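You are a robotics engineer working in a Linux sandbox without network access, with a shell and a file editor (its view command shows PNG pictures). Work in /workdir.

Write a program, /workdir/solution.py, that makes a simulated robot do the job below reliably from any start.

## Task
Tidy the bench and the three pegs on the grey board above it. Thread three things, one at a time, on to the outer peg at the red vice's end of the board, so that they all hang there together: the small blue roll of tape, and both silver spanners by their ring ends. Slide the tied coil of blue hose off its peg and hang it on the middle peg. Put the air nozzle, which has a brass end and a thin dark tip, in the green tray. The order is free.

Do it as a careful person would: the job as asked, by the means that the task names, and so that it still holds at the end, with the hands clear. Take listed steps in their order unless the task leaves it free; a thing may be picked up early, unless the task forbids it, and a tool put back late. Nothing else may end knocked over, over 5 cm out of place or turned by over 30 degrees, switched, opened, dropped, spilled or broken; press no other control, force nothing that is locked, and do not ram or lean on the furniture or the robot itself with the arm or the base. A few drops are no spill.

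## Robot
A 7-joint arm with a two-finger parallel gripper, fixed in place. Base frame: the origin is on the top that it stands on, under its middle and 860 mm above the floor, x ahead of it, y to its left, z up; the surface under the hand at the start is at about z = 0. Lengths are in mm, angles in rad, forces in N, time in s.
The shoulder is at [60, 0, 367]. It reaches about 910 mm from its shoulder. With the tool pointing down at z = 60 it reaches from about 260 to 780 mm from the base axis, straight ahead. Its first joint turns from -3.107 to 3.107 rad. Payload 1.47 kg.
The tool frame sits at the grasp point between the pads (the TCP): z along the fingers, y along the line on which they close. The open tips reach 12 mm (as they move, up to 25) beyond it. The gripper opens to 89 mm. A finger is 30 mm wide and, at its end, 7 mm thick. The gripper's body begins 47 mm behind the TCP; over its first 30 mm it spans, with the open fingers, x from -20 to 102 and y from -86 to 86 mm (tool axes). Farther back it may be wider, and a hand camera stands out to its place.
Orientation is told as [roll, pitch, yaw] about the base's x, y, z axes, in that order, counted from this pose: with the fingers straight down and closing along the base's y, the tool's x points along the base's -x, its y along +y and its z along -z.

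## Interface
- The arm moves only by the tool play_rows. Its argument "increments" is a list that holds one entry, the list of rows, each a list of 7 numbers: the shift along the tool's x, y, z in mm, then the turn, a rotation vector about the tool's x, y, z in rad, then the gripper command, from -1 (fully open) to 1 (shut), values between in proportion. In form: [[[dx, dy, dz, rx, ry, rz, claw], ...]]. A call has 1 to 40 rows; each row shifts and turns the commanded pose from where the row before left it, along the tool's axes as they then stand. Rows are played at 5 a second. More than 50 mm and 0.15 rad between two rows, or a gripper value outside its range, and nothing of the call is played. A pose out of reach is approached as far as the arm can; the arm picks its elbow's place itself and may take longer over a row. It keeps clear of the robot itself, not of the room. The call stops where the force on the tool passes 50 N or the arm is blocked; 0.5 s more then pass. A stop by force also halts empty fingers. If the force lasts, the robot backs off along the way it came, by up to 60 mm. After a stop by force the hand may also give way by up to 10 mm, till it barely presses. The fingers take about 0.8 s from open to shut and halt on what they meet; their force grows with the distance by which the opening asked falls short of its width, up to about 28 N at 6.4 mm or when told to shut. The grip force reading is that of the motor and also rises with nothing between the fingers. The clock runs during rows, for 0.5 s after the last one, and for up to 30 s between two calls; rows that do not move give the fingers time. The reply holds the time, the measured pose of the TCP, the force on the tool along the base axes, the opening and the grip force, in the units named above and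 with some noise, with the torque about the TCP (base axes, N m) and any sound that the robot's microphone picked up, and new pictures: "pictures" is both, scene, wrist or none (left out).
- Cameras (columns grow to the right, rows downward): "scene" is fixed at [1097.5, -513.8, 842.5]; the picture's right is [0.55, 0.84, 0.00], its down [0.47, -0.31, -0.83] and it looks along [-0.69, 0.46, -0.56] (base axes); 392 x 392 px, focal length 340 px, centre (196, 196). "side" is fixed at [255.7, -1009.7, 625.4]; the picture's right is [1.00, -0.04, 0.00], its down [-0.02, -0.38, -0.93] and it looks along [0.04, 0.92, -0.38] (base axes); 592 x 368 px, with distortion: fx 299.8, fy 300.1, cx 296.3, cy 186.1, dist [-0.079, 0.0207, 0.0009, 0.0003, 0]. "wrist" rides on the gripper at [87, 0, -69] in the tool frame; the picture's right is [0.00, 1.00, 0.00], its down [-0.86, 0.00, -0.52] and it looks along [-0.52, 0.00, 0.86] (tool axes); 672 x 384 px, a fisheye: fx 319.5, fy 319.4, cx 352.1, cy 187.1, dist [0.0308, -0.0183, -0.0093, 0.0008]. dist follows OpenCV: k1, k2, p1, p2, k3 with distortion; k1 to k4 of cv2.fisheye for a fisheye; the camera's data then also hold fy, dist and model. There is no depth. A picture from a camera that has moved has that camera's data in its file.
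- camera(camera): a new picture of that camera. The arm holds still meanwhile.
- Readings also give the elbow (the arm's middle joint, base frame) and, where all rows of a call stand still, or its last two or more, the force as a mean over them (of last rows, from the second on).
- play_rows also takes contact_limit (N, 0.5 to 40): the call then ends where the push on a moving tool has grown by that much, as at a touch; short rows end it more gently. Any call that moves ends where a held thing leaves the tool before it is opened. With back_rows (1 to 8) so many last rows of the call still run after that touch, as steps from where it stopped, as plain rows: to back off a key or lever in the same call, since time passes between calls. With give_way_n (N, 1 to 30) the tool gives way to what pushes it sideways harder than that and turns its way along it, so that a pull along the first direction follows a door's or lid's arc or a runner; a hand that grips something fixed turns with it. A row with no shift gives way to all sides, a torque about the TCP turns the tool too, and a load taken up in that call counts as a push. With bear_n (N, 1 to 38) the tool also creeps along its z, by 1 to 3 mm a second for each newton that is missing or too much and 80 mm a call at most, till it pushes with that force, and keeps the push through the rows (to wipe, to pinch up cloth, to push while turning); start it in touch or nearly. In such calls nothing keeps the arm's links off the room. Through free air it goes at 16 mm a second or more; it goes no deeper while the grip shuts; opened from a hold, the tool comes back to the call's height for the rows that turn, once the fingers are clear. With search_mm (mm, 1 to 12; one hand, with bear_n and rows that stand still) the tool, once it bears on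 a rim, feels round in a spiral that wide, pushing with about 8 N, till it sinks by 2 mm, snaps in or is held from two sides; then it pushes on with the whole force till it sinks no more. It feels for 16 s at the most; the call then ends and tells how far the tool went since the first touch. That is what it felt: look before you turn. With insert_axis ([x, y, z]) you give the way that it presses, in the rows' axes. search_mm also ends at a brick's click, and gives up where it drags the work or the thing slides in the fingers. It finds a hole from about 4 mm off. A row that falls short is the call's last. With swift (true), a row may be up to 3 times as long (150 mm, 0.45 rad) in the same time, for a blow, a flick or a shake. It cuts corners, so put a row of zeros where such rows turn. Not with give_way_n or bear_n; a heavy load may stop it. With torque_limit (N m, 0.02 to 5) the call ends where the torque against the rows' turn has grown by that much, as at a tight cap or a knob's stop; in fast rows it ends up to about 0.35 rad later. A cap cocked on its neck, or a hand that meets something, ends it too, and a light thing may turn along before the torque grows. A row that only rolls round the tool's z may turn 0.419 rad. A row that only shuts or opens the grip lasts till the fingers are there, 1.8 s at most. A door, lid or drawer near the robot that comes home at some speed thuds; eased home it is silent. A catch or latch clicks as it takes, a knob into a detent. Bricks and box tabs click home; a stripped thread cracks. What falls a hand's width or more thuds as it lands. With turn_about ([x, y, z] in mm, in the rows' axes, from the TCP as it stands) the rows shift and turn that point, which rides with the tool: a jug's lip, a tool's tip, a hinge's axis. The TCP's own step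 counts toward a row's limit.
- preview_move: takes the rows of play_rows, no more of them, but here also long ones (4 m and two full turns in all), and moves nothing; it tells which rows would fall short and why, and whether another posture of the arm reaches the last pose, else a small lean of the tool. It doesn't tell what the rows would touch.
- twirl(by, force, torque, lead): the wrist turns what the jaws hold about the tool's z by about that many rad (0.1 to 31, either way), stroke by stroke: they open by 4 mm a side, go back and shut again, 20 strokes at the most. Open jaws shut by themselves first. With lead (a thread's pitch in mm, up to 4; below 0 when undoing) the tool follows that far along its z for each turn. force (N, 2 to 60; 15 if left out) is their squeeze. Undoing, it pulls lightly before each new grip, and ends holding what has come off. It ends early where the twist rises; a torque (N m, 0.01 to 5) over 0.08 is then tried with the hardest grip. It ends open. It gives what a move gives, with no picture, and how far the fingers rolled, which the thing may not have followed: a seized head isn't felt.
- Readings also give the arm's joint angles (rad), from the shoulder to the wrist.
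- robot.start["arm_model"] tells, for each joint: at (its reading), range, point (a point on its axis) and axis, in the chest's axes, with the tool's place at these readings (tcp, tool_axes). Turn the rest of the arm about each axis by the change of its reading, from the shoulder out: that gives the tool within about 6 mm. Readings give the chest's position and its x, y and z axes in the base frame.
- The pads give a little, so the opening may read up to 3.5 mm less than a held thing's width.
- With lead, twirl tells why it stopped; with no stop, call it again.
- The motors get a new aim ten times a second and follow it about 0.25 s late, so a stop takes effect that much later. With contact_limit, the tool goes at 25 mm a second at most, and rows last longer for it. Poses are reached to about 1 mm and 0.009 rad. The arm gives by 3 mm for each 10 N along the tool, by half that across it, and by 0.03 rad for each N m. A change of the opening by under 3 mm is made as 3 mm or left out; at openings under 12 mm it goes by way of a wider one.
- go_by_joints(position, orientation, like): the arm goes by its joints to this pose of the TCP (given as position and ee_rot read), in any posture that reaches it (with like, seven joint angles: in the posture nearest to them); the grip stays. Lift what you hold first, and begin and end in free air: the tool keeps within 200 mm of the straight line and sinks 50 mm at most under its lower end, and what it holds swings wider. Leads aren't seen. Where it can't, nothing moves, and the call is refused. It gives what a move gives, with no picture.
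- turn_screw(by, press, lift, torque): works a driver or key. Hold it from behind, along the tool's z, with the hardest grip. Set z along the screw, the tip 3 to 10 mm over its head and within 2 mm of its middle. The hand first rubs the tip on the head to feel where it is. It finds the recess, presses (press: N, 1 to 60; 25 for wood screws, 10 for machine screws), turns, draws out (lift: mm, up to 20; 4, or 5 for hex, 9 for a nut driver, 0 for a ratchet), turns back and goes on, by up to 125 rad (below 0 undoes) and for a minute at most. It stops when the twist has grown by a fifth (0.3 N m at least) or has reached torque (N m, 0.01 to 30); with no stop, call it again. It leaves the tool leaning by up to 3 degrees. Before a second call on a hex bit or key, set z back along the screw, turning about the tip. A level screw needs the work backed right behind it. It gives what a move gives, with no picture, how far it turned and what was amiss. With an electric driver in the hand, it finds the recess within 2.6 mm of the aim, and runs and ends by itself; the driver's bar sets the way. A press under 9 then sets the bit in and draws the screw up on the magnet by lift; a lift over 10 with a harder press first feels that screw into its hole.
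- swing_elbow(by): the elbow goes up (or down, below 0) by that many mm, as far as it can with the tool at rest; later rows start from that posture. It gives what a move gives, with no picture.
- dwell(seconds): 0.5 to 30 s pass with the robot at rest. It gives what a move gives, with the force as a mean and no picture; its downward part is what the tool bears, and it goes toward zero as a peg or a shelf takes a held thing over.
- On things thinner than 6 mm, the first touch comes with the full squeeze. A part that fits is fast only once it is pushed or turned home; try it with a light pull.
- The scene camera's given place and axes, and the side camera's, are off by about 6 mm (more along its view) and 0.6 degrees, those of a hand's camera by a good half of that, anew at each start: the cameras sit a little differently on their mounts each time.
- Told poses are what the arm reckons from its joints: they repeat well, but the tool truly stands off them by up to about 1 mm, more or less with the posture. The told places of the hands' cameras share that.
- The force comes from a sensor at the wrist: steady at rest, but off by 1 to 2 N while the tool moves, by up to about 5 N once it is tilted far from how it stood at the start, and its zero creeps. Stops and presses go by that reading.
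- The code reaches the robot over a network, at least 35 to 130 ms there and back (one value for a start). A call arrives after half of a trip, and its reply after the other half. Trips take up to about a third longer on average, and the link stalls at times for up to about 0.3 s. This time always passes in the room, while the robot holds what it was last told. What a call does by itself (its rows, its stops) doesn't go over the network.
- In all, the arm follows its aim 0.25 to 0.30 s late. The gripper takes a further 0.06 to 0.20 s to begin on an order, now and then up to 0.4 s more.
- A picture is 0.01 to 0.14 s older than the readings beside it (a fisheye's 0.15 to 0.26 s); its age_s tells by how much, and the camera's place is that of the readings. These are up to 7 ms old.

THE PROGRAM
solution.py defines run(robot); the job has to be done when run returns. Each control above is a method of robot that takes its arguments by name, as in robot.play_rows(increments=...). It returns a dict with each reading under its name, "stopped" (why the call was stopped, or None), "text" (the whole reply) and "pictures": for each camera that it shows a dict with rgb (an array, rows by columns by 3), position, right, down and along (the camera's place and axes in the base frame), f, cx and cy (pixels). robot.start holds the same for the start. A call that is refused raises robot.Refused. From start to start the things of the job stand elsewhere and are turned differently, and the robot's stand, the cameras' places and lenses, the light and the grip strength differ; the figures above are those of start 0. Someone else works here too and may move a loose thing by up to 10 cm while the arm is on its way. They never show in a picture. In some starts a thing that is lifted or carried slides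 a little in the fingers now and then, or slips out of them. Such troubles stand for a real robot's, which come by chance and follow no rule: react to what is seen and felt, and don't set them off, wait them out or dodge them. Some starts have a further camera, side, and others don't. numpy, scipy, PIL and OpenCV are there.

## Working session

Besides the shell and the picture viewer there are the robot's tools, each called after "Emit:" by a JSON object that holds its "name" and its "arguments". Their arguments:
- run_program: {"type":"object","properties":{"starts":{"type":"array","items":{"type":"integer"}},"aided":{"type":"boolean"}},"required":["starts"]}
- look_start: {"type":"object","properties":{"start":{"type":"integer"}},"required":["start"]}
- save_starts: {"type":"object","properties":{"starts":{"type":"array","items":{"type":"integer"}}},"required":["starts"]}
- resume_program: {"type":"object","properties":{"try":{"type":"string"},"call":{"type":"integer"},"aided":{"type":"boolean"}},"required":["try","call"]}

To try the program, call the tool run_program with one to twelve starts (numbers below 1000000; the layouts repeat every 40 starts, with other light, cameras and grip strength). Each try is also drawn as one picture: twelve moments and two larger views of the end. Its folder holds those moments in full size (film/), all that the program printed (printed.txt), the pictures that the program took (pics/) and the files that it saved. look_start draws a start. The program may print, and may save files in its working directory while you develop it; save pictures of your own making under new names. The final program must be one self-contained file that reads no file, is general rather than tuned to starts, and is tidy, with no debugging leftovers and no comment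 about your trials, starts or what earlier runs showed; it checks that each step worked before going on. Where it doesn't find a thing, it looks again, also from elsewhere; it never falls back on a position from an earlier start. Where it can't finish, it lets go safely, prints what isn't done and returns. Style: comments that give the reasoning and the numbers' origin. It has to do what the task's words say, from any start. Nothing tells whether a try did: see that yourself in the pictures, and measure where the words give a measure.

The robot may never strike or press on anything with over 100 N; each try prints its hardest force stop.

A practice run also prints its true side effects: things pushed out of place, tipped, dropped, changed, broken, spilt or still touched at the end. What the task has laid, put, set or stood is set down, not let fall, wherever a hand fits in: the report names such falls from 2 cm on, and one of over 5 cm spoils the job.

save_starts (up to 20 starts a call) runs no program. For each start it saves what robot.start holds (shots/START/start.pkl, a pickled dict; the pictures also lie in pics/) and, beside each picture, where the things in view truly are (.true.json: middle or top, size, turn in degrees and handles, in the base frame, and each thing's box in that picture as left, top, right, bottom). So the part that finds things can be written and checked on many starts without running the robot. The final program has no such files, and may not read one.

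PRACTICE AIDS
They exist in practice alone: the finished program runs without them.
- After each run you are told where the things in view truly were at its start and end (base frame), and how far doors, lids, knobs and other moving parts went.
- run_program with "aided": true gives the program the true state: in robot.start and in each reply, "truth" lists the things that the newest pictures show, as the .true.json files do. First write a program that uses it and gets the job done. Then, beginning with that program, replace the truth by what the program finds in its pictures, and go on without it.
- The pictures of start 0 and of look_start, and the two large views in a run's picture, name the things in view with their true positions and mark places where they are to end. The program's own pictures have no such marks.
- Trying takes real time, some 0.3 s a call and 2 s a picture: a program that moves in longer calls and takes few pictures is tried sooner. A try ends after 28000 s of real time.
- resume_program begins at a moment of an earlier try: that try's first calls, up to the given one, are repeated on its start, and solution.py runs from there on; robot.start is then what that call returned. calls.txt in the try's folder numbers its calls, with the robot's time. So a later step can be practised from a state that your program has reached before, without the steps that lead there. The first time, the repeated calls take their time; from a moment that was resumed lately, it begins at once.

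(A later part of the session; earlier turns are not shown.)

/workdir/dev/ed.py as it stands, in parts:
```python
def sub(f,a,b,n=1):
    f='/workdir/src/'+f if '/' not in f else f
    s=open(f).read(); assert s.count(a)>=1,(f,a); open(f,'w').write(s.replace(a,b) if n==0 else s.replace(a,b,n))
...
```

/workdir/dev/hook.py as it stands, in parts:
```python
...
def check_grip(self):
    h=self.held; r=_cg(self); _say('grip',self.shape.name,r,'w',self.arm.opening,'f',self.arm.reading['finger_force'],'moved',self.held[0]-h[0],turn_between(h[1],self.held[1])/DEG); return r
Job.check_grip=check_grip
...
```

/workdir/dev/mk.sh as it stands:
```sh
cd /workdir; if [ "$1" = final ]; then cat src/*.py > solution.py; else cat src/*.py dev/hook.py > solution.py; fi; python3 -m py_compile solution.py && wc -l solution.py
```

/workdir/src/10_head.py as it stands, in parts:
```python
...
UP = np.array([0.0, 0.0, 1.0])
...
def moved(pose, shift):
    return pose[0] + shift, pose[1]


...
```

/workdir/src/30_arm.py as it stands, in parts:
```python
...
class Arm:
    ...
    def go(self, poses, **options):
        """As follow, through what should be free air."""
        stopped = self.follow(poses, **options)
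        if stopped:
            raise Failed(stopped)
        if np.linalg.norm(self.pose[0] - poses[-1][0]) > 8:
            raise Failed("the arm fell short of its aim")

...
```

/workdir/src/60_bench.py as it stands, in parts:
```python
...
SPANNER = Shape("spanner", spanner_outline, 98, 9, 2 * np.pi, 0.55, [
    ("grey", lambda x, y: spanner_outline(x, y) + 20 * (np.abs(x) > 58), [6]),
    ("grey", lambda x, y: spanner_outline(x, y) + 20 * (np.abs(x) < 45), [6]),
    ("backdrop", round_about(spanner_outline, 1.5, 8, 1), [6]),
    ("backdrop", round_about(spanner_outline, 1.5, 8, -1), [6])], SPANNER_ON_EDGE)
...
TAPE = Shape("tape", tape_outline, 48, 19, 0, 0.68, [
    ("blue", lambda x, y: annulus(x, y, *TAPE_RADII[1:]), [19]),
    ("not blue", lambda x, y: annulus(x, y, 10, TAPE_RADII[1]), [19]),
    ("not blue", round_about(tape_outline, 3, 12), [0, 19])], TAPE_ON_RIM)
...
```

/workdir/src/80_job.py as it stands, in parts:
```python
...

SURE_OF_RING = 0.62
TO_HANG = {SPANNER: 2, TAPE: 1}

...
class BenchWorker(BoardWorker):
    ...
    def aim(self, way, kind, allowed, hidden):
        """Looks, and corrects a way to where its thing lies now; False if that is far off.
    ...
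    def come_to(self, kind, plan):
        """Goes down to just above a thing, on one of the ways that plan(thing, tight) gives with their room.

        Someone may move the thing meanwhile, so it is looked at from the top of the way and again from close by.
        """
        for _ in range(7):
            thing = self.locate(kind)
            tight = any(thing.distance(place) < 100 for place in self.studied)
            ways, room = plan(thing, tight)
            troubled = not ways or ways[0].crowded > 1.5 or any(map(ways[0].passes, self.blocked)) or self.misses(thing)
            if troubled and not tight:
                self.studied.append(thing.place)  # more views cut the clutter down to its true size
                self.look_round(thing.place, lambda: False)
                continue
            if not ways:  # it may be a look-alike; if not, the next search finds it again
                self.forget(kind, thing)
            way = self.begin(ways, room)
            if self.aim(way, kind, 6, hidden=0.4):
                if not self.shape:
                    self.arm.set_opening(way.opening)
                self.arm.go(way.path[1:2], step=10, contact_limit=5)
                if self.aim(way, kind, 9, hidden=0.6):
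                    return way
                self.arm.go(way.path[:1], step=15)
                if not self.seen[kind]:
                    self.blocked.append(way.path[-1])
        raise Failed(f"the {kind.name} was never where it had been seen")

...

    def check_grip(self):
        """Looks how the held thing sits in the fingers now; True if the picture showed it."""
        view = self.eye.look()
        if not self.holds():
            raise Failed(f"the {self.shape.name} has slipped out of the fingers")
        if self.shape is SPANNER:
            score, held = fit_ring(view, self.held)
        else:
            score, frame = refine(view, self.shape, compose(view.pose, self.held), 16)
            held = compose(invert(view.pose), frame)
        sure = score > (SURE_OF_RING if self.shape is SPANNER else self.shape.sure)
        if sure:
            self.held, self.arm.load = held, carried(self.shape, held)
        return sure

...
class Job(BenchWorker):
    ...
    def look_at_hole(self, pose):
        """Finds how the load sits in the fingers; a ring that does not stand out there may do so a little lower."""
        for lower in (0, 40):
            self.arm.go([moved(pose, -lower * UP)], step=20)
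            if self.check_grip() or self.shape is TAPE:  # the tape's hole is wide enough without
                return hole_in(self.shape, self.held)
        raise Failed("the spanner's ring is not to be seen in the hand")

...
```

```bash
cd /workdir; cp -r src dev/src_060; cat > dev/e.py <<'E'
exec(open('/workdir/dev/ed.py').read())
f='80_job.py'
sub(f,'''    def check_grip(self):
        """Looks how the held thing sits in the fingers now; True if the picture showed it."""''','''    def check_grip(self, leniency=0.0):
        """Looks how the held thing sits in the fingers now; True if the picture showed it."""''')
sub(f,'''        sure = score > (SURE_OF_RING if self.shape is SPANNER else self.shape.sure)''','''        sure = score + leniency > (SURE_OF_RING if self.shape is SPANNER else self.shape.sure)''')
sub(f,'''        """Finds how the load sits in the fingers; a ring that does not stand out there may do so a little lower."""
        for lower in (0, 40):
            self.arm.go([moved(pose, -lower * UP)], step=20)
            if self.check_grip() or self.shape is TAPE:  # the tape's hole is wide enough without
''','''        """Finds how the load sits in the fingers.

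        A ring that mirrors the board's grey hardly stands out from it. A second look then asks for less,
        as a wrong fit costs no more than a light touch on the peg's tip.
        """
        for lower, leniency in ((0, 0.0), (40, 0.1)):
            self.arm.go([moved(pose, -lower * UP)], step=20)
            if self.check_grip(leniency) or self.shape is TAPE:  # the tape's hole is wide enough without
''')
sub(f,'''                if self.aim(way, kind, 9, hidden=0.6):
''','''                if way.manner == "topple" or self.aim(way, kind, 9, hidden=0.6):  # toppling needs no fine aim
''')
sub(f,'SURE_OF_RING = 0.62\n','SURE_OF_RING = 0.62  # the edges of the shank alone fit a ring by up to 0.58\n')
E
cat dev/ed.py; python3 dev/e.py; sed -i 's/^def check_grip(self):$/def check_grip(self,*a):/; s/r=_cg(self);/r=_cg(self,*a);/' dev/hook.py; diff -r src dev/src_060; cat src/70_grips.py
```

```text
def sub(f,a,b,n=1):
    f='/workdir/src/'+f if '/' not in f else f
    s=open(f).read(); assert s.count(a)>=1,(f,a); open(f,'w').write(s.replace(a,b) if n==0 else s.replace(a,b,n))
def cut(f,a,b,new):
    f='/workdir/src/'+f if '/' not in f else f
    s=open(f).read(); i=s.index(a); j=s.index(b,i+1) if b else len(s); open(f,'w').write(s[:i]+new+s[j:])
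diff -r src/80_job.py dev/src_060/80_job.py
5c5
< SURE_OF_RING = 0.62  # the edges of the shank alone fit a ring by up to 0.58
---
> SURE_OF_RING = 0.62
378c378
<                 if way.manner == "topple" or self.aim(way, kind, 9, hidden=0.6):  # toppling needs no fine aim
---
>                 if self.aim(way, kind, 9, hidden=0.6):
401c401
<     def check_grip(self, leniency=0.0):
---
>     def check_grip(self):
411c411
<         sure = score + leniency > (SURE_OF_RING if self.shape is SPANNER else self.shape.sure)
---
>         sure = score > (SURE_OF_RING if self.shape is SPANNER else self.shape.sure)
617,622c617,618
<         """Finds how the load sits in the fingers.
< 
<         A ring that mirrors the board's grey hardly stands out from it. A second look then asks for less,
<         as a wrong fit costs no more than a light touch on the peg's tip.
<         """
<         for lower, leniency in ((0, 0.0), (40, 0.1)):
---
>         """Finds how the load sits in the fingers; a ring that does not stand out there may do so a little lower."""
>         for lower in (0, 40):
624c620
<             if self.check_grip(leniency) or self.shape is TAPE:  # the tape's hole is wide enough without
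---
>             if self.check_grip() or self.shape is TAPE:  # the tape's hole is wide enough without


# ------------------------------------------------------- ways to grip, to put down and to hang

TOOL_DOWN = np.diag([1.0, -1.0, -1.0])  # the tool's axes in the frame of a thing that it grips from above
WIDTHS = {SPANNER: (8, 17), NOZZLE: (8, 17), TAPE: (54, 66)}  # the opening reads so on a good grip
DETOUR = 3.0  # the cost of having to shift a thing before it can be gripped for good


class Way:
    """A straight-line path of the tool, what it costs, and the shape of the hand on it."""

    held = None      # the frame, in the tool's, of the thing that is gripped or put down at its end
    fit = False      # whether that grip will do to hang the thing or to lay it in the tray
    shift = None     # how far its last stroke moves a thing along the bench
    manner = None    # "grip", "rake", "drag" or "topple"

    def __init__(self, cost, path, hand, **notes):
        self.cost, self.path, self.hand = cost, path, hand
        self.poses = path[:1] + through(path, 30, 1.0)
        self.postures, self.clutter, self.crowded = [], None, 0
        vars(self).update(notes)

    def spheres(self):
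        return np.array([placed(pose, self.hand[:, :3]) for pose in self.poses]), self.hand[:, 3]

    def passes(self, pose):
        """Whether the tool comes within 25 mm and 20 degrees of that pose."""
        near = (own for own in self.poses if np.linalg.norm(own[0] - pose[0]) < 25)
        return any(apart(own, pose)[1] < 20 * DEG for own in near)


def crowding(clutter, centres, radii):
    return float(cost_of_gap(clutter(centres, radii).min(initial=15))) if clutter else 0.0


def carried(shape, held):
    """The spheres of a thing whose frame in the tool's is held."""
    return np.column_stack([shape.points(held), shape.spheres[:, 3]])


def held_as(shape, along, lean, flipped):
    """The frame, in the tool's, of a thing gripped that far along it by fingertips 1 mm above the bench.

    A lean above zero points the fingers toward the camera's side, and one corner of them comes lowest.
    """
    axes = turn(UP * np.pi * flipped) @ TOOL_DOWN @ turn([0, lean, 0])
    tip = tip_reach(np.mean(WIDTHS[shape]))
    pinch = axes @ [-np.clip(lean / (30 * DEG), -1, 1) * 12, 0, tip]
    lowest = min((axes @ [x, 0, tip])[2] for x in (-15, 15))
    return invert((np.array([along - pinch[0], 0, 1 - lowest]), axes))


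def grips(shape):
    """Ways to hold a thing, as (cost, its frame in the tool's, whether it can be hung or laid so)."""
    # A spanner is hung with its ring on the camera's side, far enough from the fingers to be seen
    # whole. The nozzle's brass end is the better one to see.
    alongs = {SPANNER: (20, 35, 5, -15, -36), NOZZLE: (0, 22, -17), TAPE: (0,)}[shape]
    for (k, along), lean, flipped in itertools.product(enumerate(alongs), (0, 15, -15, 30, -30, 45, 57), (0, 1)):
        if not (flipped and shape is TAPE):
            fit = shape is not SPANNER or (not flipped and along > 0 and lean >= -15)
            yield 0.4 * k + abs(lean) / 20 + 0.7 * flipped, held_as(shape, along, lean * DEG, flipped), fit


def approaches(pose, back, hand, board, tight):
    """Paths down to a pose on the bench, with their costs; back is the way that the fingers leave it."""
    # At the top the camera has to see what lies below, so the fingers lean a little toward its side.
    axes = pose[1] @ turn([0, max(0, 8 * DEG - np.arcsin(pose[1][2, 0])), 0])
    height = TRANSIT_Z + 25 - (hand[:, :3] @ axes[2] - hand[:, 3]).min()

    def above(low):
        return np.array([*low[0][:2], height]), axes

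    near = moved(pose, 70 * back)
    yield 0.0, [above(near), near, pose]
    if board and board.gaps(above(near)[0], False) < 160:  # the hand comes in under the pegs
        yield 0.3, [moved(above(near), -100 * board.into), near, pose]
    if np.linalg.norm(pose[0][:2]) < 330:  # a thing that reaches under the plate is first drawn out
        out = 70 * unit((pose[0] - np.clip(pose[0], PLATE[0], PLATE[1])) * [1, 1, 0] + 1e-3 * pose[0] * [1, 1, 0])
        low = moved(pose, 26 * back)  # so that the fingertips pass over it on the way in
        for cost, wide in ((0.6, 1), (0.9, 2.2)):  # the wider way keeps the hand from the shoulder
            yield cost, [above(moved(near, wide * out)), moved(near, out), moved(low, out), low, pose]
    if tight:  # among tall things it may come in from any side
        for angle, far in itertools.product(range(0, 360, 45), (60, 130)):
            yield 0.4 + far / 200, [above(moved(near, far * heading(angle * DEG))), near, pose]


def ways_to_grip(shape, frame, board, tight):
    """The ways to grip a lying thing.

    The nozzle turns to pads that meet it askew; the flat spanner only to upright ones, as others ride over it.
    """
    skews = np.arange(0, 360, 20) if shape is TAPE else np.array([0, 20, -20])
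    for (cost, held, fit), skew in itertools.product(grips(shape), skews * DEG):
        askew, grip = 0 if shape is TAPE else abs(skew), invert(held)
        if shape is SPANNER and askew and grip[1][2, 2] > -0.999:
            continue
        opening = min(WIDTHS[shape][1] / np.cos(askew) + 30 * np.tan(askew) + (7 if tight else 16), OPEN - 4)
        pinch = np.array([(grip[0] + grip[1][:, 2] * tip_reach(10))[0] * (askew > 0), 0, 0])  # it turns about this
        pose = compose(frame, compose((pinch - turn(UP * skew) @ pinch, turn(UP * skew)), grip))
        hand = np.vstack([hand_spheres(opening), carried(shape, held)])
        for extra, path in approaches(pose, -pose[1][:, 2], hand, board, tight):
            yield Way(cost + extra + askew / (10 * DEG) + DETOUR * (not fit), path, hand,
                      held=held, fit=fit, opening=opening, manner="grip")


def ways_to_rake(shape, frame, board, tight):
    """The ways to set the open fingers down behind a long thing and to draw it, broadside on, along the bench.

    Leaning like a hoe, they reach under the robot's plate and under the board, where no grip has room.
    """
    opening = 50
    hand = hand_spheres(opening)
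    for side, skew, along, lean in itertools.product((90, -90), (0, 25, -25), (0, 0.3, -0.3), (0, 30, 45, 55, -30)):
        out = frame[1] @ heading((side + skew) * DEG)
        axes = tool_axes(-UP, out if lean < 0 else -out) @ turn([0, lean * DEG, 0])
        corner = axes @ [15 if lean < 0 else -15, 0, tip_reach(opening)]  # the lowest one, which goes first
        behind = 14 + shape.thickness * np.tan(abs(lean) * DEG) + (opening / 2 + 11) * np.tan(abs(skew) * DEG)
        pose = (placed(frame, [along * shape.radius, 0, 0]) - behind * out - corner, axes)
        for extra, path in approaches(pose, -axes[:, 2], hand, board, tight):
            yield Way(DETOUR + 1.5 + extra + abs(skew) / 25 + 3 * abs(along) + abs(lean) / 40,
                      path + [moved(pose, (behind + 70) * out)], hand, opening=opening, shift=75 * out, manner="rake")


def tips_at(point, axes, opening):
    """The tool's pose with its fingertips above that point, and their lowest corner at its height."""
    corners = np.array([[x, y * (7 + opening / 2), tip_reach(opening)] for x in (-15, 15) for y in (-1, 1)]) @ axes.T
    return point - [*corners.mean(0)[:2], corners[:, 2].min()], axes


def ways_to_drag(shape, frame, board, shifts):
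    """The ways to press the fingertips on a thing and to slide it by one of these shifts.

    The pads hold better on it than it does on the mat, and they need no room beside it. The round nozzle is
    held in the groove between them. Leaning across a thing, they slide off it.
    """
    opening, top = (8, 12) if shape is NOZZLE else (0, shape.thickness - 3 * (shape is SPANNER))
    hand = hand_spheres(opening)
    alongs = {SPANNER: (0, 40, -40, 70, -62), NOZZLE: (20, -8), TAPE: (23, -23)}[shape]
    for (k, along), yaw, lean, across in itertools.product(
            enumerate(alongs), (0, 180) if shape is NOZZLE else (0, 90, 180, 270), (0, 15, -15, 30, -30), (0, 12, -12)):
        axes = frame[1] @ turn([across * DEG, 0, 0]) @ turn([0, lean * DEG, 0]) @ tool_axes(-UP, heading(yaw * DEG))
        pose = tips_at(placed(frame, [along, 0, top]), axes, opening)
        for (extra, path), shift in itertools.product(approaches(pose, -axes[:, 2], hand, board, False), shifts):
            yield Way(DETOUR + 2 + extra + 0.3 * k + abs(lean) / 20 + abs(across) / 10, path + [moved(pose, shift)],
                      hand, opening=opening, shift=shift, manner="drag")


def ways_to_topple(shape, frame, board, tight):
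    """The ways to push over, by its top, a thing that stands on its edge."""
    hand = hand_spheres(8)
    # The tips pass below its top, but above it once it lies. It falls by itself when its top has gone 18 mm.
    height = max(shape.thickness - 16, 12)
    for side, yaw, lean in itertools.product((1, -1), range(0, 360, 45), (0, 25, -25, 42, 55)):
        axes = tool_axes(-UP, frame[1] @ heading(yaw * DEG)) @ turn([0, lean * DEG, 0])
        out, behind = side * frame[1][:, 1], 36 + 16 * np.tan(abs(lean) * DEG)
        pose = tips_at(frame[0] + height * UP - behind * out, axes, 8)
        for extra, path in approaches(pose, -axes[:, 2], hand, board, tight):
            yield Way(extra + abs(lean) / 20 + yaw % 180 / 200, path + [moved(pose, (behind + 12) * out)], hand,
                      opening=8, shift=75 * out, manner="topple")


def ways_to_put(shape, held, frames, board, tight=False):
    """The ways to bring a held thing straight down to one of these (cost, frame)."""
    opening = WIDTHS[shape][1] + 8
    hand = np.vstack([hand_spheres(opening), carried(shape, held)])
    for cost, frame in frames:
        for extra, path in approaches(compose(frame, invert(held)), UP, hand, board, tight):
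            yield Way(cost + extra, path, hand, frame=frame, held=held, opening=opening)


def places_in_tray(tray):
    """The nozzle is as long as the tray is wide, so it goes along a diagonal; being round, it may be rolled."""
    for diagonal, aside, roll, pitch in itertools.product((42, 138, 222, 318), (0, 6, -6),
                                                          (0, 15, -15, 30, -30, 42, -42), (0, 9, -9)):
        axes = tray[1] @ turn(UP * (diagonal + aside) * DEG) @ turn([0, pitch * DEG, 0]) @ turn([roll * DEG, 0, 0])
        middle = tray[0] + UP * (11 + 50 * np.sin(abs(pitch) * DEG))  # the floor is 3 thick, the nozzle's radius 8
        yield abs(aside) / 10 + abs(roll) / 15 + abs(pitch) / 5, (middle - 8 * axes[:, 2], axes)


def gaps_to(thing, centres):
    """Distances to a thing on the bench; of the tray, only its walls count, which are 3 thick."""
    shape, (x, y, z) = thing.shape, np.moveaxis((centres - thing.place) @ thing.frame[1], -1, 0)
    aside = np.abs(shape.outline(x, y) + 1.5) - 1.5 if shape is TRAY else shape.outline(x, y)
    return np.hypot(np.maximum(aside, 0), np.maximum(z - shape.thickness, 0))


def hole_in(shape, held):
    """The frame of a held thing's hole: x points up when it hangs, z back out of the board."""
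    return compose(held, (np.array([RING_X if shape is SPANNER else 0, 0, shape.thickness / 2]), np.eye(3)))


def threading(hole, bend, into, depth, roll, back, lean):
    """The tool's poses that lead a hole on to a peg, from that far back to that depth behind the bend.

    A thing that slips out is thrown some 200 mm the way that its top leans, and behind the board the bench
    ends. So it is turned upright over the bench's middle, comes up leaning back, and tips forward, square to
    the peg's tip, only as the tip goes into the hole.
    """
    tip, level = tip_direction(into), tool_axes(-into, UP) @ turn(UP * roll)
    end = bend + TIP_LENGTH * tip
    # From the second station the camera sees the hole against the plain board above the peg.
    stations = [(bend - back * into + 30 * UP, -lean), (bend - min(back, 160) * into + 75 * UP, -lean),
                (end - 45 * into + 15 * UP, -lean), (end - 17 * into, -lean), (end - 5.5 * into, 0),
                (end - 5 * tip, 24), (bend + 0.5 * UP, 18), (bend + 8 * into, 5), (bend + depth * into, 0)]
    frames = [(point, turn(np.cross(UP, into) * pitch * DEG) @ level) for point, pitch in stations]
    return [compose(frame, invert(hole)) for frame in frames[:3] + through(frames[2:], 100, 9 * DEG)]
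```

```bash
cd /workdir; sh dev/mk.sh final; awk 'length>120' solution.py | wc -l; cp solution.py dev/final_061.py; python3 -m pyflakes solution.py 2>&1 | head
```

```text
2106 solution.py
0
python3.13: No module named pyflakes
```

Emit:
{"name": "run_program", "arguments": {"starts": [1040,1041,1042,1043,1044,1045,1046,1047,1048,1049,1050,1051]}}

```text
start 1040: the program ran to its end; ended at 799 s after 425 calls; force stops 0; side effects: none; picture: runs/061_start1040/film.png
truly, at the start (base frame, mm): insulating tape middle [191.0, -270.0, 10.0], turned 65.0 degrees; right peg top [742.0, 78.0, 463.0], turned -45.0 degrees; spanner middle [252.0, -37.0, 4.0], turned -64.0 degrees; spanner middle [416.0, -198.0, 4.0], turned 169.0 degrees; tied hose coil middle [518.0, 306.0, 405.0], turned -45.0 degrees; middle peg top [629.0, 191.0, 463.0], turned -45.0 degrees; brass air nozzle middle [642.0, 86.0, 7.0], turned 25.0 degrees; green pass tray middle [385.0, -450.0, 15.0], turned 176.0 degrees
truly, at the end (base frame, mm): insulating tape middle [736.0, 73.0, 446.0], turned 133.0 degrees; right peg top [742.0, 78.0, 463.0], turned -45.0 degrees; spanner middle [748.0, 83.0, 380.0], turned -105.0 degrees; spanner middle [759.0, 93.0, 380.0], turned -105.0 degrees; tied hose coil middle [639.0, 200.0, 405.0], turned -45.0 degrees; middle peg top [629.0, 191.0, 463.0], turned -45.0 degrees; brass air nozzle middle [384.0, -450.0, 11.0], turned 37.0 degrees; green pass tray middle [385.0, -450.0, 15.0], turned 176.0 degrees; gauge plunger middle [488.0, 7.0, 125.0], slid to -0.0 (shut 0.0, open 40.0); throttle knob middle [350.0, 195.0, 41.0], turned to 90.0 degrees (shut -90.0, open 90.0)
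truly, parts that move: gauge plunger slides from 0 (shut) to 40 (open) mm: -0 at the start, -0 to -0 on the way, -0 at the end; hand valve lever turns from -20 (shut) to 20 (open) degrees: -20 at the start, -20 to -20 on the way, -20 at the end; vice jaw slides from 0 (shut) to 80 (open) mm: -0 at the start, -0 to -0 on the way, -0 at the end; red air valve lever turns from 90 (shut) to 0 (open) degrees: 0 at the start, 0 to 0 on the way, 0 at the end; test cylinder rod slides from 0 (shut) to 60 (open) mm: 0 at the start, 0 to 0 on the way, 0 at the end; throttle knob turns from -90 (shut) to 90 (open) degrees: 90 at the start, 90 to 90 on the way, 90 at the end; vice screw bar turns from 0 (shut) to 200 (open) degrees: -0 at the start, -0 to -0 on the way, -0 at the end

start 1041: the program ran to its end; ended at 656 s after 364 calls; force stops 0; side effects: none; picture: runs/061_start1041/film.png
truly, at the start (base frame, mm): insulating tape middle [304.0, -59.0, 10.0], turned -80.0 degrees; right peg top [420.0, 580.0, 463.0], turned 0.0 degrees; spanner middle [247.0, 101.0, 4.0], turned 133.0 degrees; spanner middle [390.0, 172.0, 4.0], turned 109.0 degrees; tied hose coil middle [100.0, 582.0, 405.0], turned 0.0 degrees; middle peg top [260.0, 580.0, 463.0], turned 0.0 degrees; brass air nozzle middle [465.0, 433.0, 7.0], turned 73.0 degrees; green pass tray middle [538.0, -32.0, 15.0], turned 71.0 degrees
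truly, at the end (base frame, mm): insulating tape middle [420.0, 571.0, 446.0], turned -1.0 degrees; right peg top [420.0, 580.0, 463.0], turned 0.0 degrees; spanner middle [421.0, 588.0, 380.0], turned -58.0 degrees; spanner middle [421.0, 603.0, 380.0], turned -22.0 degrees; tied hose coil middle [260.0, 586.0, 405.0], turned -2.0 degrees; middle peg top [260.0, 580.0, 463.0], turned 0.0 degrees; brass air nozzle middle [540.0, -32.0, 11.0], turned -151.0 degrees; green pass tray middle [539.0, -32.0, 15.0], turned 71.0 degrees; gauge plunger middle [290.0, 350.0, 125.0], slid to -0.0 (shut 0.0, open 40.0); vice jaw middle [710.0, 470.0, 70.0], slid to -0.0 (shut 0.0, open 80.0); vice screw bar middle [785.0, 470.0, 46.0], turned to -0.0 degrees (shut 0.0, open 200.0)
truly, parts that move: gauge plunger slides from 0 (shut) to 40 (open) mm: -0 at the start, -0 to -0 on the way, -0 at the end; hand valve lever turns from -20 (shut) to 20 (open) degrees: -20 at the start, -20 to -20 on the way, -20 at the end; vice jaw slides from 0 (shut) to 80 (open) mm: -0 at the start, -0 to -0 on the way, -0 at the end; vice screw bar turns from 0 (shut) to 200 (open) degrees: -0 at the start, -0 to -0 on the way, -0 at the end; red air valve lever turns from 90 (shut) to 0 (open) degrees: 0 at the start, 0 to 0 on the way, 0 at the end; test cylinder rod slides from 0 (shut) to 60 (open) mm: 0 at the start, 0 to 0 on the way, 0 at the end; throttle knob turns from -90 (shut) to 90 (open) degrees: 90 at the start, 90 to 90 on the way, 90 at the end

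start 1042: the program ran to its end; ended at 591 s after 344 calls; force stops 0; side effects: none; picture: runs/061_start1042/film.png
truly, at the start (base frame, mm): insulating tape middle [317.0, -81.0, 10.0], turned 128.0 degrees; right peg top [470.0, 580.0, 463.0], turned 0.0 degrees; spanner middle [226.0, 86.0, 4.0], turned 175.0 degrees; spanner middle [470.0, 207.0, 4.0], turned -116.0 degrees; tied hose coil middle [150.0, 582.0, 405.0], turned 0.0 degrees; middle peg top [310.0, 580.0, 463.0], turned 0.0 degrees; brass air nozzle middle [497.0, 472.0, 7.0], turned 47.0 degrees; green pass tray middle [503.0, -37.0, 15.0], turned -24.0 degrees
truly, at the end (base frame, mm): insulating tape middle [470.0, 572.0, 446.0], turned -180.0 degrees; right peg top [470.0, 580.0, 463.0], turned 0.0 degrees; spanner middle [471.0, 602.0, 380.0], turned -60.0 degrees; spanner middle [471.0, 587.0, 380.0], turned -52.0 degrees; tied hose coil middle [310.0, 587.0, 405.0], turned 0.0 degrees; middle peg top [310.0, 580.0, 463.0], turned 0.0 degrees; brass air nozzle middle [503.0, -45.0, 11.0], turned -66.0 degrees; green pass tray middle [503.0, -37.0, 15.0], turned -24.0 degrees; gauge plunger middle [340.0, 350.0, 125.0], slid to -0.0 (shut 0.0, open 40.0); throttle knob middle [110.0, 385.0, 41.0], turned to 90.0 degrees (shut -90.0, open 90.0)
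truly, parts that move: gauge plunger slides from 0 (shut) to 40 (open) mm: -0 at the start, -0 to -0 on the way, -0 at the end; hand valve lever turns from -20 (shut) to 20 (open) degrees: -20 at the start, -20 to -20 on the way, -20 at the end; vice jaw slides from 0 (shut) to 80 (open) mm: -0 at the start, -0 to -0 on the way, -0 at the end; red air valve lever turns from 90 (shut) to 0 (open) degrees: 0 at the start, 0 to 0 on the way, 0 at the end; test cylinder rod slides from 0 (shut) to 60 (open) mm: 0 at the start, 0 to 0 on the way, 0 at the end; throttle knob turns from -90 (shut) to 90 (open) degrees: 90 at the start, 90 to 90 on the way, 90 at the end; vice screw bar turns from 0 (shut) to 200 (open) degrees: -0 at the start, -0 to -0 on the way, -0 at the end

start 1043: the program ran to its end; ended at 636 s after 375 calls; force stops 0; side effects: none; picture: runs/061_start1043/film.png
truly, at the start (base frame, mm): insulating tape middle [224.0, -285.0, 10.0], turned 10.0 degrees; right peg top [742.0, 78.0, 463.0], turned -45.0 degrees; spanner middle [279.0, -51.0, 4.0], turned 119.0 degrees; spanner middle [488.0, -208.0, 4.0], turned 163.0 degrees; tied hose coil middle [518.0, 306.0, 405.0], turned -45.0 degrees; middle peg top [629.0, 191.0, 463.0], turned -45.0 degrees; brass air nozzle middle [727.0, -28.0, 7.0], turned -78.0 degrees; green pass tray middle [382.0, -368.0, 15.0], turned -120.0 degrees
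truly, at the end (base frame, mm): insulating tape middle [738.0, 73.0, 446.0], turned -43.0 degrees; right peg top [742.0, 78.0, 463.0], turned -45.0 degrees; spanner middle [749.0, 83.0, 380.0], turned -101.0 degrees; spanner middle [758.0, 92.0, 380.0], turned -94.0 degrees; tied hose coil middle [636.0, 199.0, 405.0], turned -44.0 degrees; middle peg top [629.0, 191.0, 463.0], turned -45.0 degrees; brass air nozzle middle [386.0, -365.0, 11.0], turned -80.0 degrees; green pass tray middle [382.0, -368.0, 15.0], turned -120.0 degrees; gauge plunger middle [488.0, 7.0, 125.0], slid to -0.0 (shut 0.0, open 40.0); throttle knob middle [350.0, 195.0, 41.0], turned to 90.0 degrees (shut -90.0, open 90.0)
truly, parts that move: gauge plunger slides from 0 (shut) to 40 (open) mm: -0 at the start, -0 to -0 on the way, -0 at the end; hand valve lever turns from -20 (shut) to 20 (open) degrees: -20 at the start, -20 to -20 on the way, -20 at the end; vice jaw slides from 0 (shut) to 80 (open) mm: -0 at the start, -0 to -0 on the way, -0 at the end; red air valve lever turns from 90 (shut) to 0 (open) degrees: 0 at the start, 0 to 0 on the way, 0 at the end; test cylinder rod slides from 0 (shut) to 60 (open) mm: 0 at the start, 0 to 0 on the way, 0 at the end; throttle knob turns from -90 (shut) to 90 (open) degrees: 90 at the start, 90 to 90 on the way, 90 at the end; blue release sleeve slides from 0 (shut) to 5 (open) mm: -0 at the start, -0 to -0 on the way, -0 at the end; vice screw bar turns from 0 (shut) to 200 (open) degrees: -0 at the start, -0 to -0 on the way, -0 at the end

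start 1044: the program ran to its end; ended at 1024 s after 541 calls; force stops 0; side effects: none; picture: runs/061_start1044/film.png
truly, at the start (base frame, mm): insulating tape middle [287.0, -250.0, 10.0], turned 135.0 degrees; right peg top [742.0, 78.0, 463.0], turned -45.0 degrees; spanner middle [232.0, -90.0, 4.0], turned -10.0 degrees; spanner middle [426.0, -153.0, 4.0], turned 88.0 degrees; tied hose coil middle [518.0, 306.0, 405.0], turned -45.0 degrees; middle peg top [629.0, 191.0, 463.0], turned -45.0 degrees; brass air nozzle middle [681.0, -203.0, 7.0], turned 24.0 degrees; green pass tray middle [255.0, -391.0, 15.0], turned 17.0 degrees
truly, at the end (base frame, mm): insulating tape middle [738.0, 74.0, 446.0], turned 134.0 degrees; right peg top [742.0, 78.0, 463.0], turned -45.0 degrees; spanner middle [748.0, 83.0, 380.0], turned -100.0 degrees; spanner middle [758.0, 92.0, 380.0], turned 29.0 degrees; tied hose coil middle [637.0, 197.0, 405.0], turned -45.0 degrees; middle peg top [629.0, 191.0, 463.0], turned -45.0 degrees; brass air nozzle middle [256.0, -391.0, 11.0], turned -25.0 degrees; green pass tray middle [256.0, -391.0, 15.0], turned 17.0 degrees; gauge plunger middle [488.0, 7.0, 125.0], slid to -0.0 (shut 0.0, open 40.0); throttle knob middle [350.0, 195.0, 41.0], turned to 90.0 degrees (shut -90.0, open 90.0); test cylinder rod middle [392.0, 259.0, 40.0], slid to 0.0 (shut 0.0, open 60.0)
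truly, parts that move: gauge plunger slides from 0 (shut) to 40 (open) mm: -0 at the start, -0 to -0 on the way, -0 at the end; hand valve lever turns from -20 (shut) to 20 (open) degrees: -20 at the start, -20 to -20 on the way, -20 at the end; red air valve lever turns from 90 (shut) to 0 (open) degrees: 0 at the start, 0 to 0 on the way, 0 at the end; throttle knob turns from -90 (shut) to 90 (open) degrees: 90 at the start, 90 to 90 on the way, 90 at the end; test cylinder rod slides from 0 (shut) to 60 (open) mm: 0 at the start, 0 to 0 on the way, 0 at the end; vice jaw slides from 0 (shut) to 80 (open) mm: -0 at the start, -0 to -0 on the way, -0 at the end; vice screw bar turns from 0 (shut) to 200 (open) degrees: -0 at the start, -0 to -0 on the way, -0 at the end

start 1045: the program ran to its end; ended at 755 s after 420 calls; force stops 0; side effects: none; picture: runs/061_start1045/film.png
truly, at the start (base frame, mm): insulating tape middle [411.0, -124.0, 10.0], turned 99.0 degrees; right peg top [570.0, 580.0, 463.0], turned 0.0 degrees; spanner middle [252.0, 68.0, 4.0], turned 62.0 degrees; spanner middle [546.0, 49.0, 4.0], turned -156.0 degrees; tied hose coil middle [250.0, 582.0, 405.0], turned 0.0 degrees; middle peg top [410.0, 580.0, 463.0], turned 0.0 degrees; brass air nozzle middle [779.0, 304.0, 7.0], turned 45.0 degrees; green pass tray middle [736.0, -51.0, 15.0], turned -112.0 degrees
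truly, at the end (base frame, mm): insulating tape middle [570.0, 572.0, 446.0], turned 179.0 degrees; right peg top [570.0, 580.0, 463.0], turned 0.0 degrees; spanner middle [571.0, 586.0, 380.0], turned -57.0 degrees; spanner middle [571.0, 602.0, 380.0], turned -57.0 degrees; tied hose coil middle [411.0, 593.0, 405.0], turned 0.0 degrees; middle peg top [410.0, 580.0, 463.0], turned 0.0 degrees; brass air nozzle middle [734.0, -49.0, 11.0], turned 24.0 degrees; green pass tray middle [735.0, -50.0, 15.0], turned -113.0 degrees; gauge plunger middle [440.0, 350.0, 125.0], slid to -0.0 (shut 0.0, open 40.0); throttle knob middle [210.0, 385.0, 41.0], turned to 90.0 degrees (shut -90.0, open 90.0)
truly, parts that move: gauge plunger slides from 0 (shut) to 40 (open) mm: -0 at the start, -0 to -0 on the way, -0 at the end; throttle knob turns from -90 (shut) to 90 (open) degrees: 90 at the start, 90 to 90 on the way, 90 at the end; hand valve lever turns from -20 (shut) to 20 (open) degrees: -20 at the start, -20 to -20 on the way, -20 at the end; test cylinder rod slides from 0 (shut) to 60 (open) mm: 0 at the start, 0 to 0 on the way, 0 at the end; red air valve lever turns from 90 (shut) to 0 (open) degrees: 0 at the start, 0 to 0 on the way, 0 at the end; vice jaw slides from 0 (shut) to 80 (open) mm: -0 at the start, -0 to -0 on the way, -0 at the end; blue release sleeve slides from 0 (shut) to 5 (open) mm: -0 at the start, -0 to -0 on the way, -0 at the end; vice screw bar turns from 0 (shut) to 200 (open) degrees: -0 at the start, -0 to -0 on the way, -0 at the end

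start 1046: the program ran to its end; ended at 641 s after 350 calls; force stops 0; side effects: none; picture: runs/061_start1046/film.png
truly, at the start (base frame, mm): insulating tape middle [358.0, -75.0, 10.0], turned 67.0 degrees; right peg top [470.0, 580.0, 463.0], turned 0.0 degrees; spanner middle [284.0, 76.0, 4.0], turned 156.0 degrees; spanner middle [506.0, 209.0, 4.0], turned -117.0 degrees; tied hose coil middle [150.0, 582.0, 405.0], turned 0.0 degrees; middle peg top [310.0, 580.0, 463.0], turned 0.0 degrees; brass air nozzle middle [337.0, 198.0, 7.0], turned 122.0 degrees; green pass tray middle [569.0, 24.0, 15.0], turned -99.0 degrees
truly, at the end (base frame, mm): insulating tape middle [470.0, 571.0, 446.0], turned 180.0 degrees; right peg top [470.0, 580.0, 463.0], turned 0.0 degrees; spanner middle [471.0, 600.0, 380.0], turned -61.0 degrees; spanner middle [471.0, 588.0, 380.0], turned -54.0 degrees; tied hose coil middle [309.0, 589.0, 405.0], turned -2.0 degrees; middle peg top [310.0, 580.0, 463.0], turned 0.0 degrees; brass air nozzle middle [572.0, 24.0, 11.0], turned 123.0 degrees; green pass tray middle [570.0, 24.0, 15.0], turned -99.0 degrees; gauge plunger middle [340.0, 350.0, 125.0], slid to -0.0 (shut 0.0, open 40.0); throttle knob middle [110.0, 385.0, 41.0], turned to 90.0 degrees (shut -90.0, open 90.0)
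truly, parts that move: gauge plunger slides from 0 (shut) to 40 (open) mm: -0 at the start, -0 to -0 on the way, -0 at the end; hand valve lever turns from -20 (shut) to 20 (open) degrees: -20 at the start, -20 to -20 on the way, -20 at the end; vice jaw slides from 0 (shut) to 80 (open) mm: -0 at the start, -0 to -0 on the way, -0 at the end; red air valve lever turns from 90 (shut) to 0 (open) degrees: 0 at the start, 0 to 0 on the way, 0 at the end; test cylinder rod slides from 0 (shut) to 60 (open) mm: 0 at the start, 0 to 0 on the way, 0 at the end; throttle knob turns from -90 (shut) to 90 (open) degrees: 90 at the start, 90 to 90 on the way, 90 at the end; vice screw bar turns from 0 (shut) to 200 (open) degrees: -0 at the start, -0 to -0 on the way, -0 at the end

start 1047: the program ran to its end; ended at 631 s after 381 calls; force stops 0; side effects: none; picture: runs/061_start1047/film.png
truly, at the start (base frame, mm): insulating tape middle [166.0, -265.0, 10.0], turned -134.0 degrees; right peg top [742.0, 78.0, 463.0], turned -45.0 degrees; spanner middle [139.0, -198.0, 4.0], turned -134.0 degrees; spanner middle [375.0, -308.0, 4.0], turned 14.0 degrees; tied hose coil middle [518.0, 306.0, 405.0], turned -45.0 degrees; middle peg top [629.0, 191.0, 463.0], turned -45.0 degrees; brass air nozzle middle [607.0, -78.0, 7.0], turned -172.0 degrees; green pass tray middle [419.0, -452.0, 15.0], turned 46.0 degrees
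truly, at the end (base frame, mm): insulating tape middle [735.0, 70.0, 447.0], turned -48.0 degrees; right peg top [742.0, 78.0, 463.0], turned -45.0 degrees; spanner middle [757.0, 92.0, 380.0], turned -104.0 degrees; spanner middle [748.0, 83.0, 380.0], turned -112.0 degrees; tied hose coil middle [638.0, 198.0, 405.0], turned -45.0 degrees; middle peg top [629.0, 191.0, 463.0], turned -45.0 degrees; brass air nozzle middle [421.0, -454.0, 11.0], turned -177.0 degrees; green pass tray middle [419.0, -453.0, 15.0], turned 46.0 degrees; gauge plunger middle [488.0, 7.0, 125.0], slid to -0.0 (shut 0.0, open 40.0); throttle knob middle [350.0, 195.0, 41.0], turned to 90.0 degrees (shut -90.0, open 90.0); test cylinder rod middle [392.0, 259.0, 40.0], slid to 0.0 (shut 0.0, open 60.0)
truly, parts that move: gauge plunger slides from 0 (shut) to 40 (open) mm: -0 at the start, -0 to -0 on the way, -0 at the end; hand valve lever turns from -20 (shut) to 20 (open) degrees: -20 at the start, -20 to -20 on the way, -20 at the end; vice jaw slides from 0 (shut) to 80 (open) mm: -0 at the start, -0 to -0 on the way, -0 at the end; vice screw bar turns from 0 (shut) to 200 (open) degrees: -0 at the start, -0 to -0 on the way, -0 at the end; red air valve lever turns from 90 (shut) to 0 (open) degrees: 0 at the start, 0 to 0 on the way, 0 at the end; test cylinder rod slides from 0 (shut) to 60 (open) mm: 0 at the start, 0 to 0 on the way, 0 at the end; throttle knob turns from -90 (shut) to 90 (open) degrees: 90 at the start, 90 to 90 on the way, 90 at the end

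start 1048: the program ran to its end; ended at 598 s after 338 calls; force stops 0; side effects: none; picture: runs/061_start1048/film.png
truly, at the start (base frame, mm): insulating tape middle [260.0, -12.0, 10.0], turned -129.0 degrees; right peg top [420.0, 580.0, 463.0], turned 0.0 degrees; spanner middle [230.0, 97.0, 4.0], turned 157.0 degrees; spanner middle [521.0, 194.0, 4.0], turned -122.0 degrees; tied hose coil middle [100.0, 582.0, 405.0], turned 0.0 degrees; middle peg top [260.0, 580.0, 463.0], turned 0.0 degrees; brass air nozzle middle [392.0, 479.0, 7.0], turned -71.0 degrees; green pass tray middle [436.0, 42.0, 15.0], turned 6.0 degrees
truly, at the end (base frame, mm): insulating tape middle [421.0, 571.0, 446.0], turned -1.0 degrees; right peg top [420.0, 580.0, 463.0], turned 0.0 degrees; spanner middle [420.0, 601.0, 380.0], turned -82.0 degrees; spanner middle [420.0, 587.0, 380.0], turned -75.0 degrees; tied hose coil middle [261.0, 589.0, 405.0], turned 0.0 degrees; middle peg top [260.0, 580.0, 463.0], turned 0.0 degrees; brass air nozzle middle [436.0, 42.0, 11.0], turned -36.0 degrees; green pass tray middle [436.0, 42.0, 15.0], turned 6.0 degrees; gauge plunger middle [290.0, 350.0, 125.0], slid to -0.0 (shut 0.0, open 40.0); vice jaw middle [710.0, 470.0, 70.0], slid to -0.0 (shut 0.0, open 80.0); vice screw bar middle [785.0, 470.0, 46.0], turned to -0.0 degrees (shut 0.0, open 200.0)
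truly, parts that move: gauge plunger slides from 0 (shut) to 40 (open) mm: -0 at the start, -0 to -0 on the way, -0 at the end; hand valve lever turns from -20 (shut) to 20 (open) degrees: -20 at the start, -20 to -20 on the way, -20 at the end; vice jaw slides from 0 (shut) to 80 (open) mm: -0 at the start, -0 to -0 on the way, -0 at the end; vice screw bar turns from 0 (shut) to 200 (open) degrees: -0 at the start, -0 to -0 on the way, -0 at the end; throttle knob turns from -90 (shut) to 90 (open) degrees: 90 at the start, 90 to 90 on the way, 90 at the end; test cylinder rod slides from 0 (shut) to 60 (open) mm: 0 at the start, 0 to 0 on the way, 0 at the end; red air valve lever turns from 90 (shut) to 0 (open) degrees: 0 at the start, 0 to 0 on the way, 0 at the end

start 1049: the program ran to its end; ended at 629 s after 359 calls; force stops 0; side effects: none; picture: runs/061_start1049/film.png
truly, at the start (base frame, mm): insulating tape middle [314.0, 15.0, 10.0], turned -79.0 degrees; right peg top [470.0, 580.0, 463.0], turned 0.0 degrees; spanner middle [228.0, 128.0, 4.0], turned -95.0 degrees; spanner middle [519.0, 175.0, 4.0], turned 4.0 degrees; tied hose coil middle [150.0, 582.0, 405.0], turned 0.0 degrees; middle peg top [310.0, 580.0, 463.0], turned 0.0 degrees; brass air nozzle middle [445.0, 401.0, 7.0], turned -68.0 degrees; green pass tray middle [540.0, -66.0, 15.0], turned 34.0 degrees
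truly, at the end (base frame, mm): insulating tape middle [470.0, 573.0, 446.0], turned -1.0 degrees; right peg top [470.0, 580.0, 463.0], turned 0.0 degrees; spanner middle [470.0, 601.0, 380.0], turned -76.0 degrees; spanner middle [470.0, 588.0, 380.0], turned -68.0 degrees; tied hose coil middle [311.0, 593.0, 405.0], turned 0.0 degrees; middle peg top [310.0, 580.0, 463.0], turned 0.0 degrees; brass air nozzle middle [537.0, -68.0, 11.0], turned -104.0 degrees; green pass tray middle [541.0, -65.0, 15.0], turned 34.0 degrees; gauge plunger middle [340.0, 350.0, 125.0], slid to -0.0 (shut 0.0, open 40.0); throttle knob middle [110.0, 385.0, 41.0], turned to 90.0 degrees (shut -90.0, open 90.0); test cylinder rod middle [94.0, 460.0, 40.0], slid to 0.0 (shut 0.0, open 60.0)
truly, parts that move: red air valve lever turns from 90 (shut) to 0 (open) degrees: 0 at the start, 0 to 0 on the way, 0 at the end; gauge plunger slides from 0 (shut) to 40 (open) mm: -0 at the start, -0 to -0 on the way, -0 at the end; hand valve lever turns from -20 (shut) to 20 (open) degrees: -20 at the start, -20 to -20 on the way, -20 at the end; vice jaw slides from 0 (shut) to 80 (open) mm: -0 at the start, -0 to -0 on the way, -0 at the end; test cylinder rod slides from 0 (shut) to 60 (open) mm: 0 at the start, 0 to 0 on the way, 0 at the end; throttle knob turns from -90 (shut) to 90 (open) degrees: 90 at the start, 90 to 90 on the way, 90 at the end; vice screw bar turns from 0 (shut) to 200 (open) degrees: -0 at the start, -0 to -0 on the way, -0 at the end

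start 1050: the program ran to its end; ended at 1143 s after 539 calls; force stops 1, the hardest at 50 N; side effects: none; picture: runs/061_start1050/film.png
truly, at the start (base frame, mm): insulating tape middle [408.0, -64.0, 10.0], turned -144.0 degrees; right peg top [520.0, 580.0, 463.0], turned 0.0 degrees; spanner middle [274.0, 65.0, 4.0], turned 145.0 degrees; spanner middle [568.0, 79.0, 4.0], turned -33.0 degrees; tied hose coil middle [200.0, 582.0, 405.0], turned 0.0 degrees; middle peg top [360.0, 580.0, 463.0], turned 0.0 degrees; brass air nozzle middle [451.0, 435.0, 7.0], turned 96.0 degrees; green pass tray middle [674.0, -81.0, 15.0], turned 35.0 degrees
truly, at the end (base frame, mm): insulating tape middle [520.0, 573.0, 446.0], turned -178.0 degrees; right peg top [520.0, 580.0, 463.0], turned 0.0 degrees; spanner middle [521.0, 602.0, 380.0], turned -57.0 degrees; spanner middle [521.0, 589.0, 380.0], turned -49.0 degrees; tied hose coil middle [359.0, 591.0, 405.0], turned 0.0 degrees; middle peg top [360.0, 580.0, 463.0], turned 0.0 degrees; brass air nozzle middle [673.0, -81.0, 11.0], turned 78.0 degrees; green pass tray middle [674.0, -81.0, 15.0], turned 35.0 degrees; gauge plunger middle [390.0, 350.0, 125.0], slid to -0.0 (shut 0.0, open 40.0); throttle knob middle [160.0, 385.0, 41.0], turned to 90.0 degrees (shut -90.0, open 90.0); test cylinder rod middle [144.0, 460.0, 40.0], slid to 0.0 (shut 0.0, open 60.0)
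truly, parts that move: gauge plunger slides from 0 (shut) to 40 (open) mm: -0 at the start, -0 to -0 on the way, -0 at the end; hand valve lever turns from -20 (shut) to 20 (open) degrees: -20 at the start, -20 to -20 on the way, -20 at the end; vice jaw slides from 0 (shut) to 80 (open) mm: -0 at the start, -0 to -0 on the way, -0 at the end; vice screw bar turns from 0 (shut) to 200 (open) degrees: -0 at the start, -0 to -0 on the way, -0 at the end; red air valve lever turns from 90 (shut) to 0 (open) degrees: 0 at the start, 0 to 0 on the way, 0 at the end; test cylinder rod slides from 0 (shut) to 60 (open) mm: 0 at the start, 0 to 0 on the way, 0 at the end; throttle knob turns from -90 (shut) to 90 (open) degrees: 90 at the start, 90 to 90 on the way, 90 at the end; blue release sleeve slides from 0 (shut) to 5 (open) mm: -0 at the start, -0 to -0 on the way, -0 at the end

start 1051: the program ran to its end; ended at 1076 s after 575 calls; force stops 0; side effects: none; picture: runs/061_start1051/film.png
truly, at the start (base frame, mm): insulating tape middle [37.0, -239.0, 10.0], turned 69.0 degrees; right peg top [580.0, -420.0, 463.0], turned -90.0 degrees; spanner middle [134.0, -171.0, 4.0], turned -76.0 degrees; spanner middle [68.0, -514.0, 4.0], turned -15.0 degrees; tied hose coil middle [582.0, -100.0, 405.0], turned -90.0 degrees; middle peg top [580.0, -260.0, 463.0], turned -90.0 degrees; brass air nozzle middle [283.0, -426.0, 7.0], turned -169.0 degrees; green pass tray middle [28.0, -635.0, 15.0], turned 19.0 degrees
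truly, at the end (base frame, mm): insulating tape middle [572.0, -420.0, 446.0], turned 89.0 degrees; right peg top [580.0, -420.0, 463.0], turned -90.0 degrees; spanner middle [588.0, -421.0, 380.0], turned -143.0 degrees; spanner middle [602.0, -420.0, 380.0], turned -166.0 degrees; tied hose coil middle [589.0, -260.0, 405.0], turned -89.0 degrees; middle peg top [580.0, -260.0, 463.0], turned -90.0 degrees; brass air nozzle middle [30.0, -639.0, 11.0], turned 155.0 degrees; green pass tray middle [28.0, -635.0, 15.0], turned 19.0 degrees; gauge plunger middle [350.0, -290.0, 125.0], slid to -0.0 (shut 0.0, open 40.0); vice jaw middle [470.0, -711.0, 70.0], slid to -0.0 (shut 0.0, open 80.0); vice screw bar middle [470.0, -785.0, 46.0], turned to -0.0 degrees (shut 0.0, open 200.0)
truly, parts that move: gauge plunger slides from 0 (shut) to 40 (open) mm: -0 at the start, -0 to -0 on the way, -0 at the end; hand valve lever turns from -20 (shut) to 20 (open) degrees: -20 at the start, -20 to -20 on the way, -20 at the end; vice jaw slides from 0 (shut) to 80 (open) mm: -0 at the start, -0 to -0 on the way, -0 at the end; red air valve lever turns from 90 (shut) to 0 (open) degrees: 0 at the start, 0 to 0 on the way, 0 at the end; test cylinder rod slides from 0 (shut) to 60 (open) mm: 0 at the start, 0 to 0 on the way, 0 at the end; throttle knob turns from -90 (shut) to 90 (open) degrees: 90 at the start, 90 to 90 on the way, 90 at the end; vice screw bar turns from 0 (shut) to 200 (open) degrees: -0 at the start, -0 to -0 on the way, -0 at the end; blue release sleeve slides from 0 (shut) to 5 (open) mm: -0 at the start, -0 to -0 on the way, -0 at the end
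```

```bash
cd /workdir; cmp solution.py dev/final_061.py && echo same; ls runs/061_start1050 | head -20; head -5 runs/061_start1050/calls.txt | cut -c1-300; grep -n -i -E "stop|force|block|left the" runs/061_start1050/calls.txt | cut -c1-260 | head -40; cat runs/061_start1050/printed.txt
```

```text
same
calls.txt
film
film.png
pics
printed.txt
solution.py
1 0.9 s play_rows
2 2.6 s play_rows
3 3.8 s go_by_joints
4 5.0 s go_by_joints
5 6.1 s go_by_joints
```

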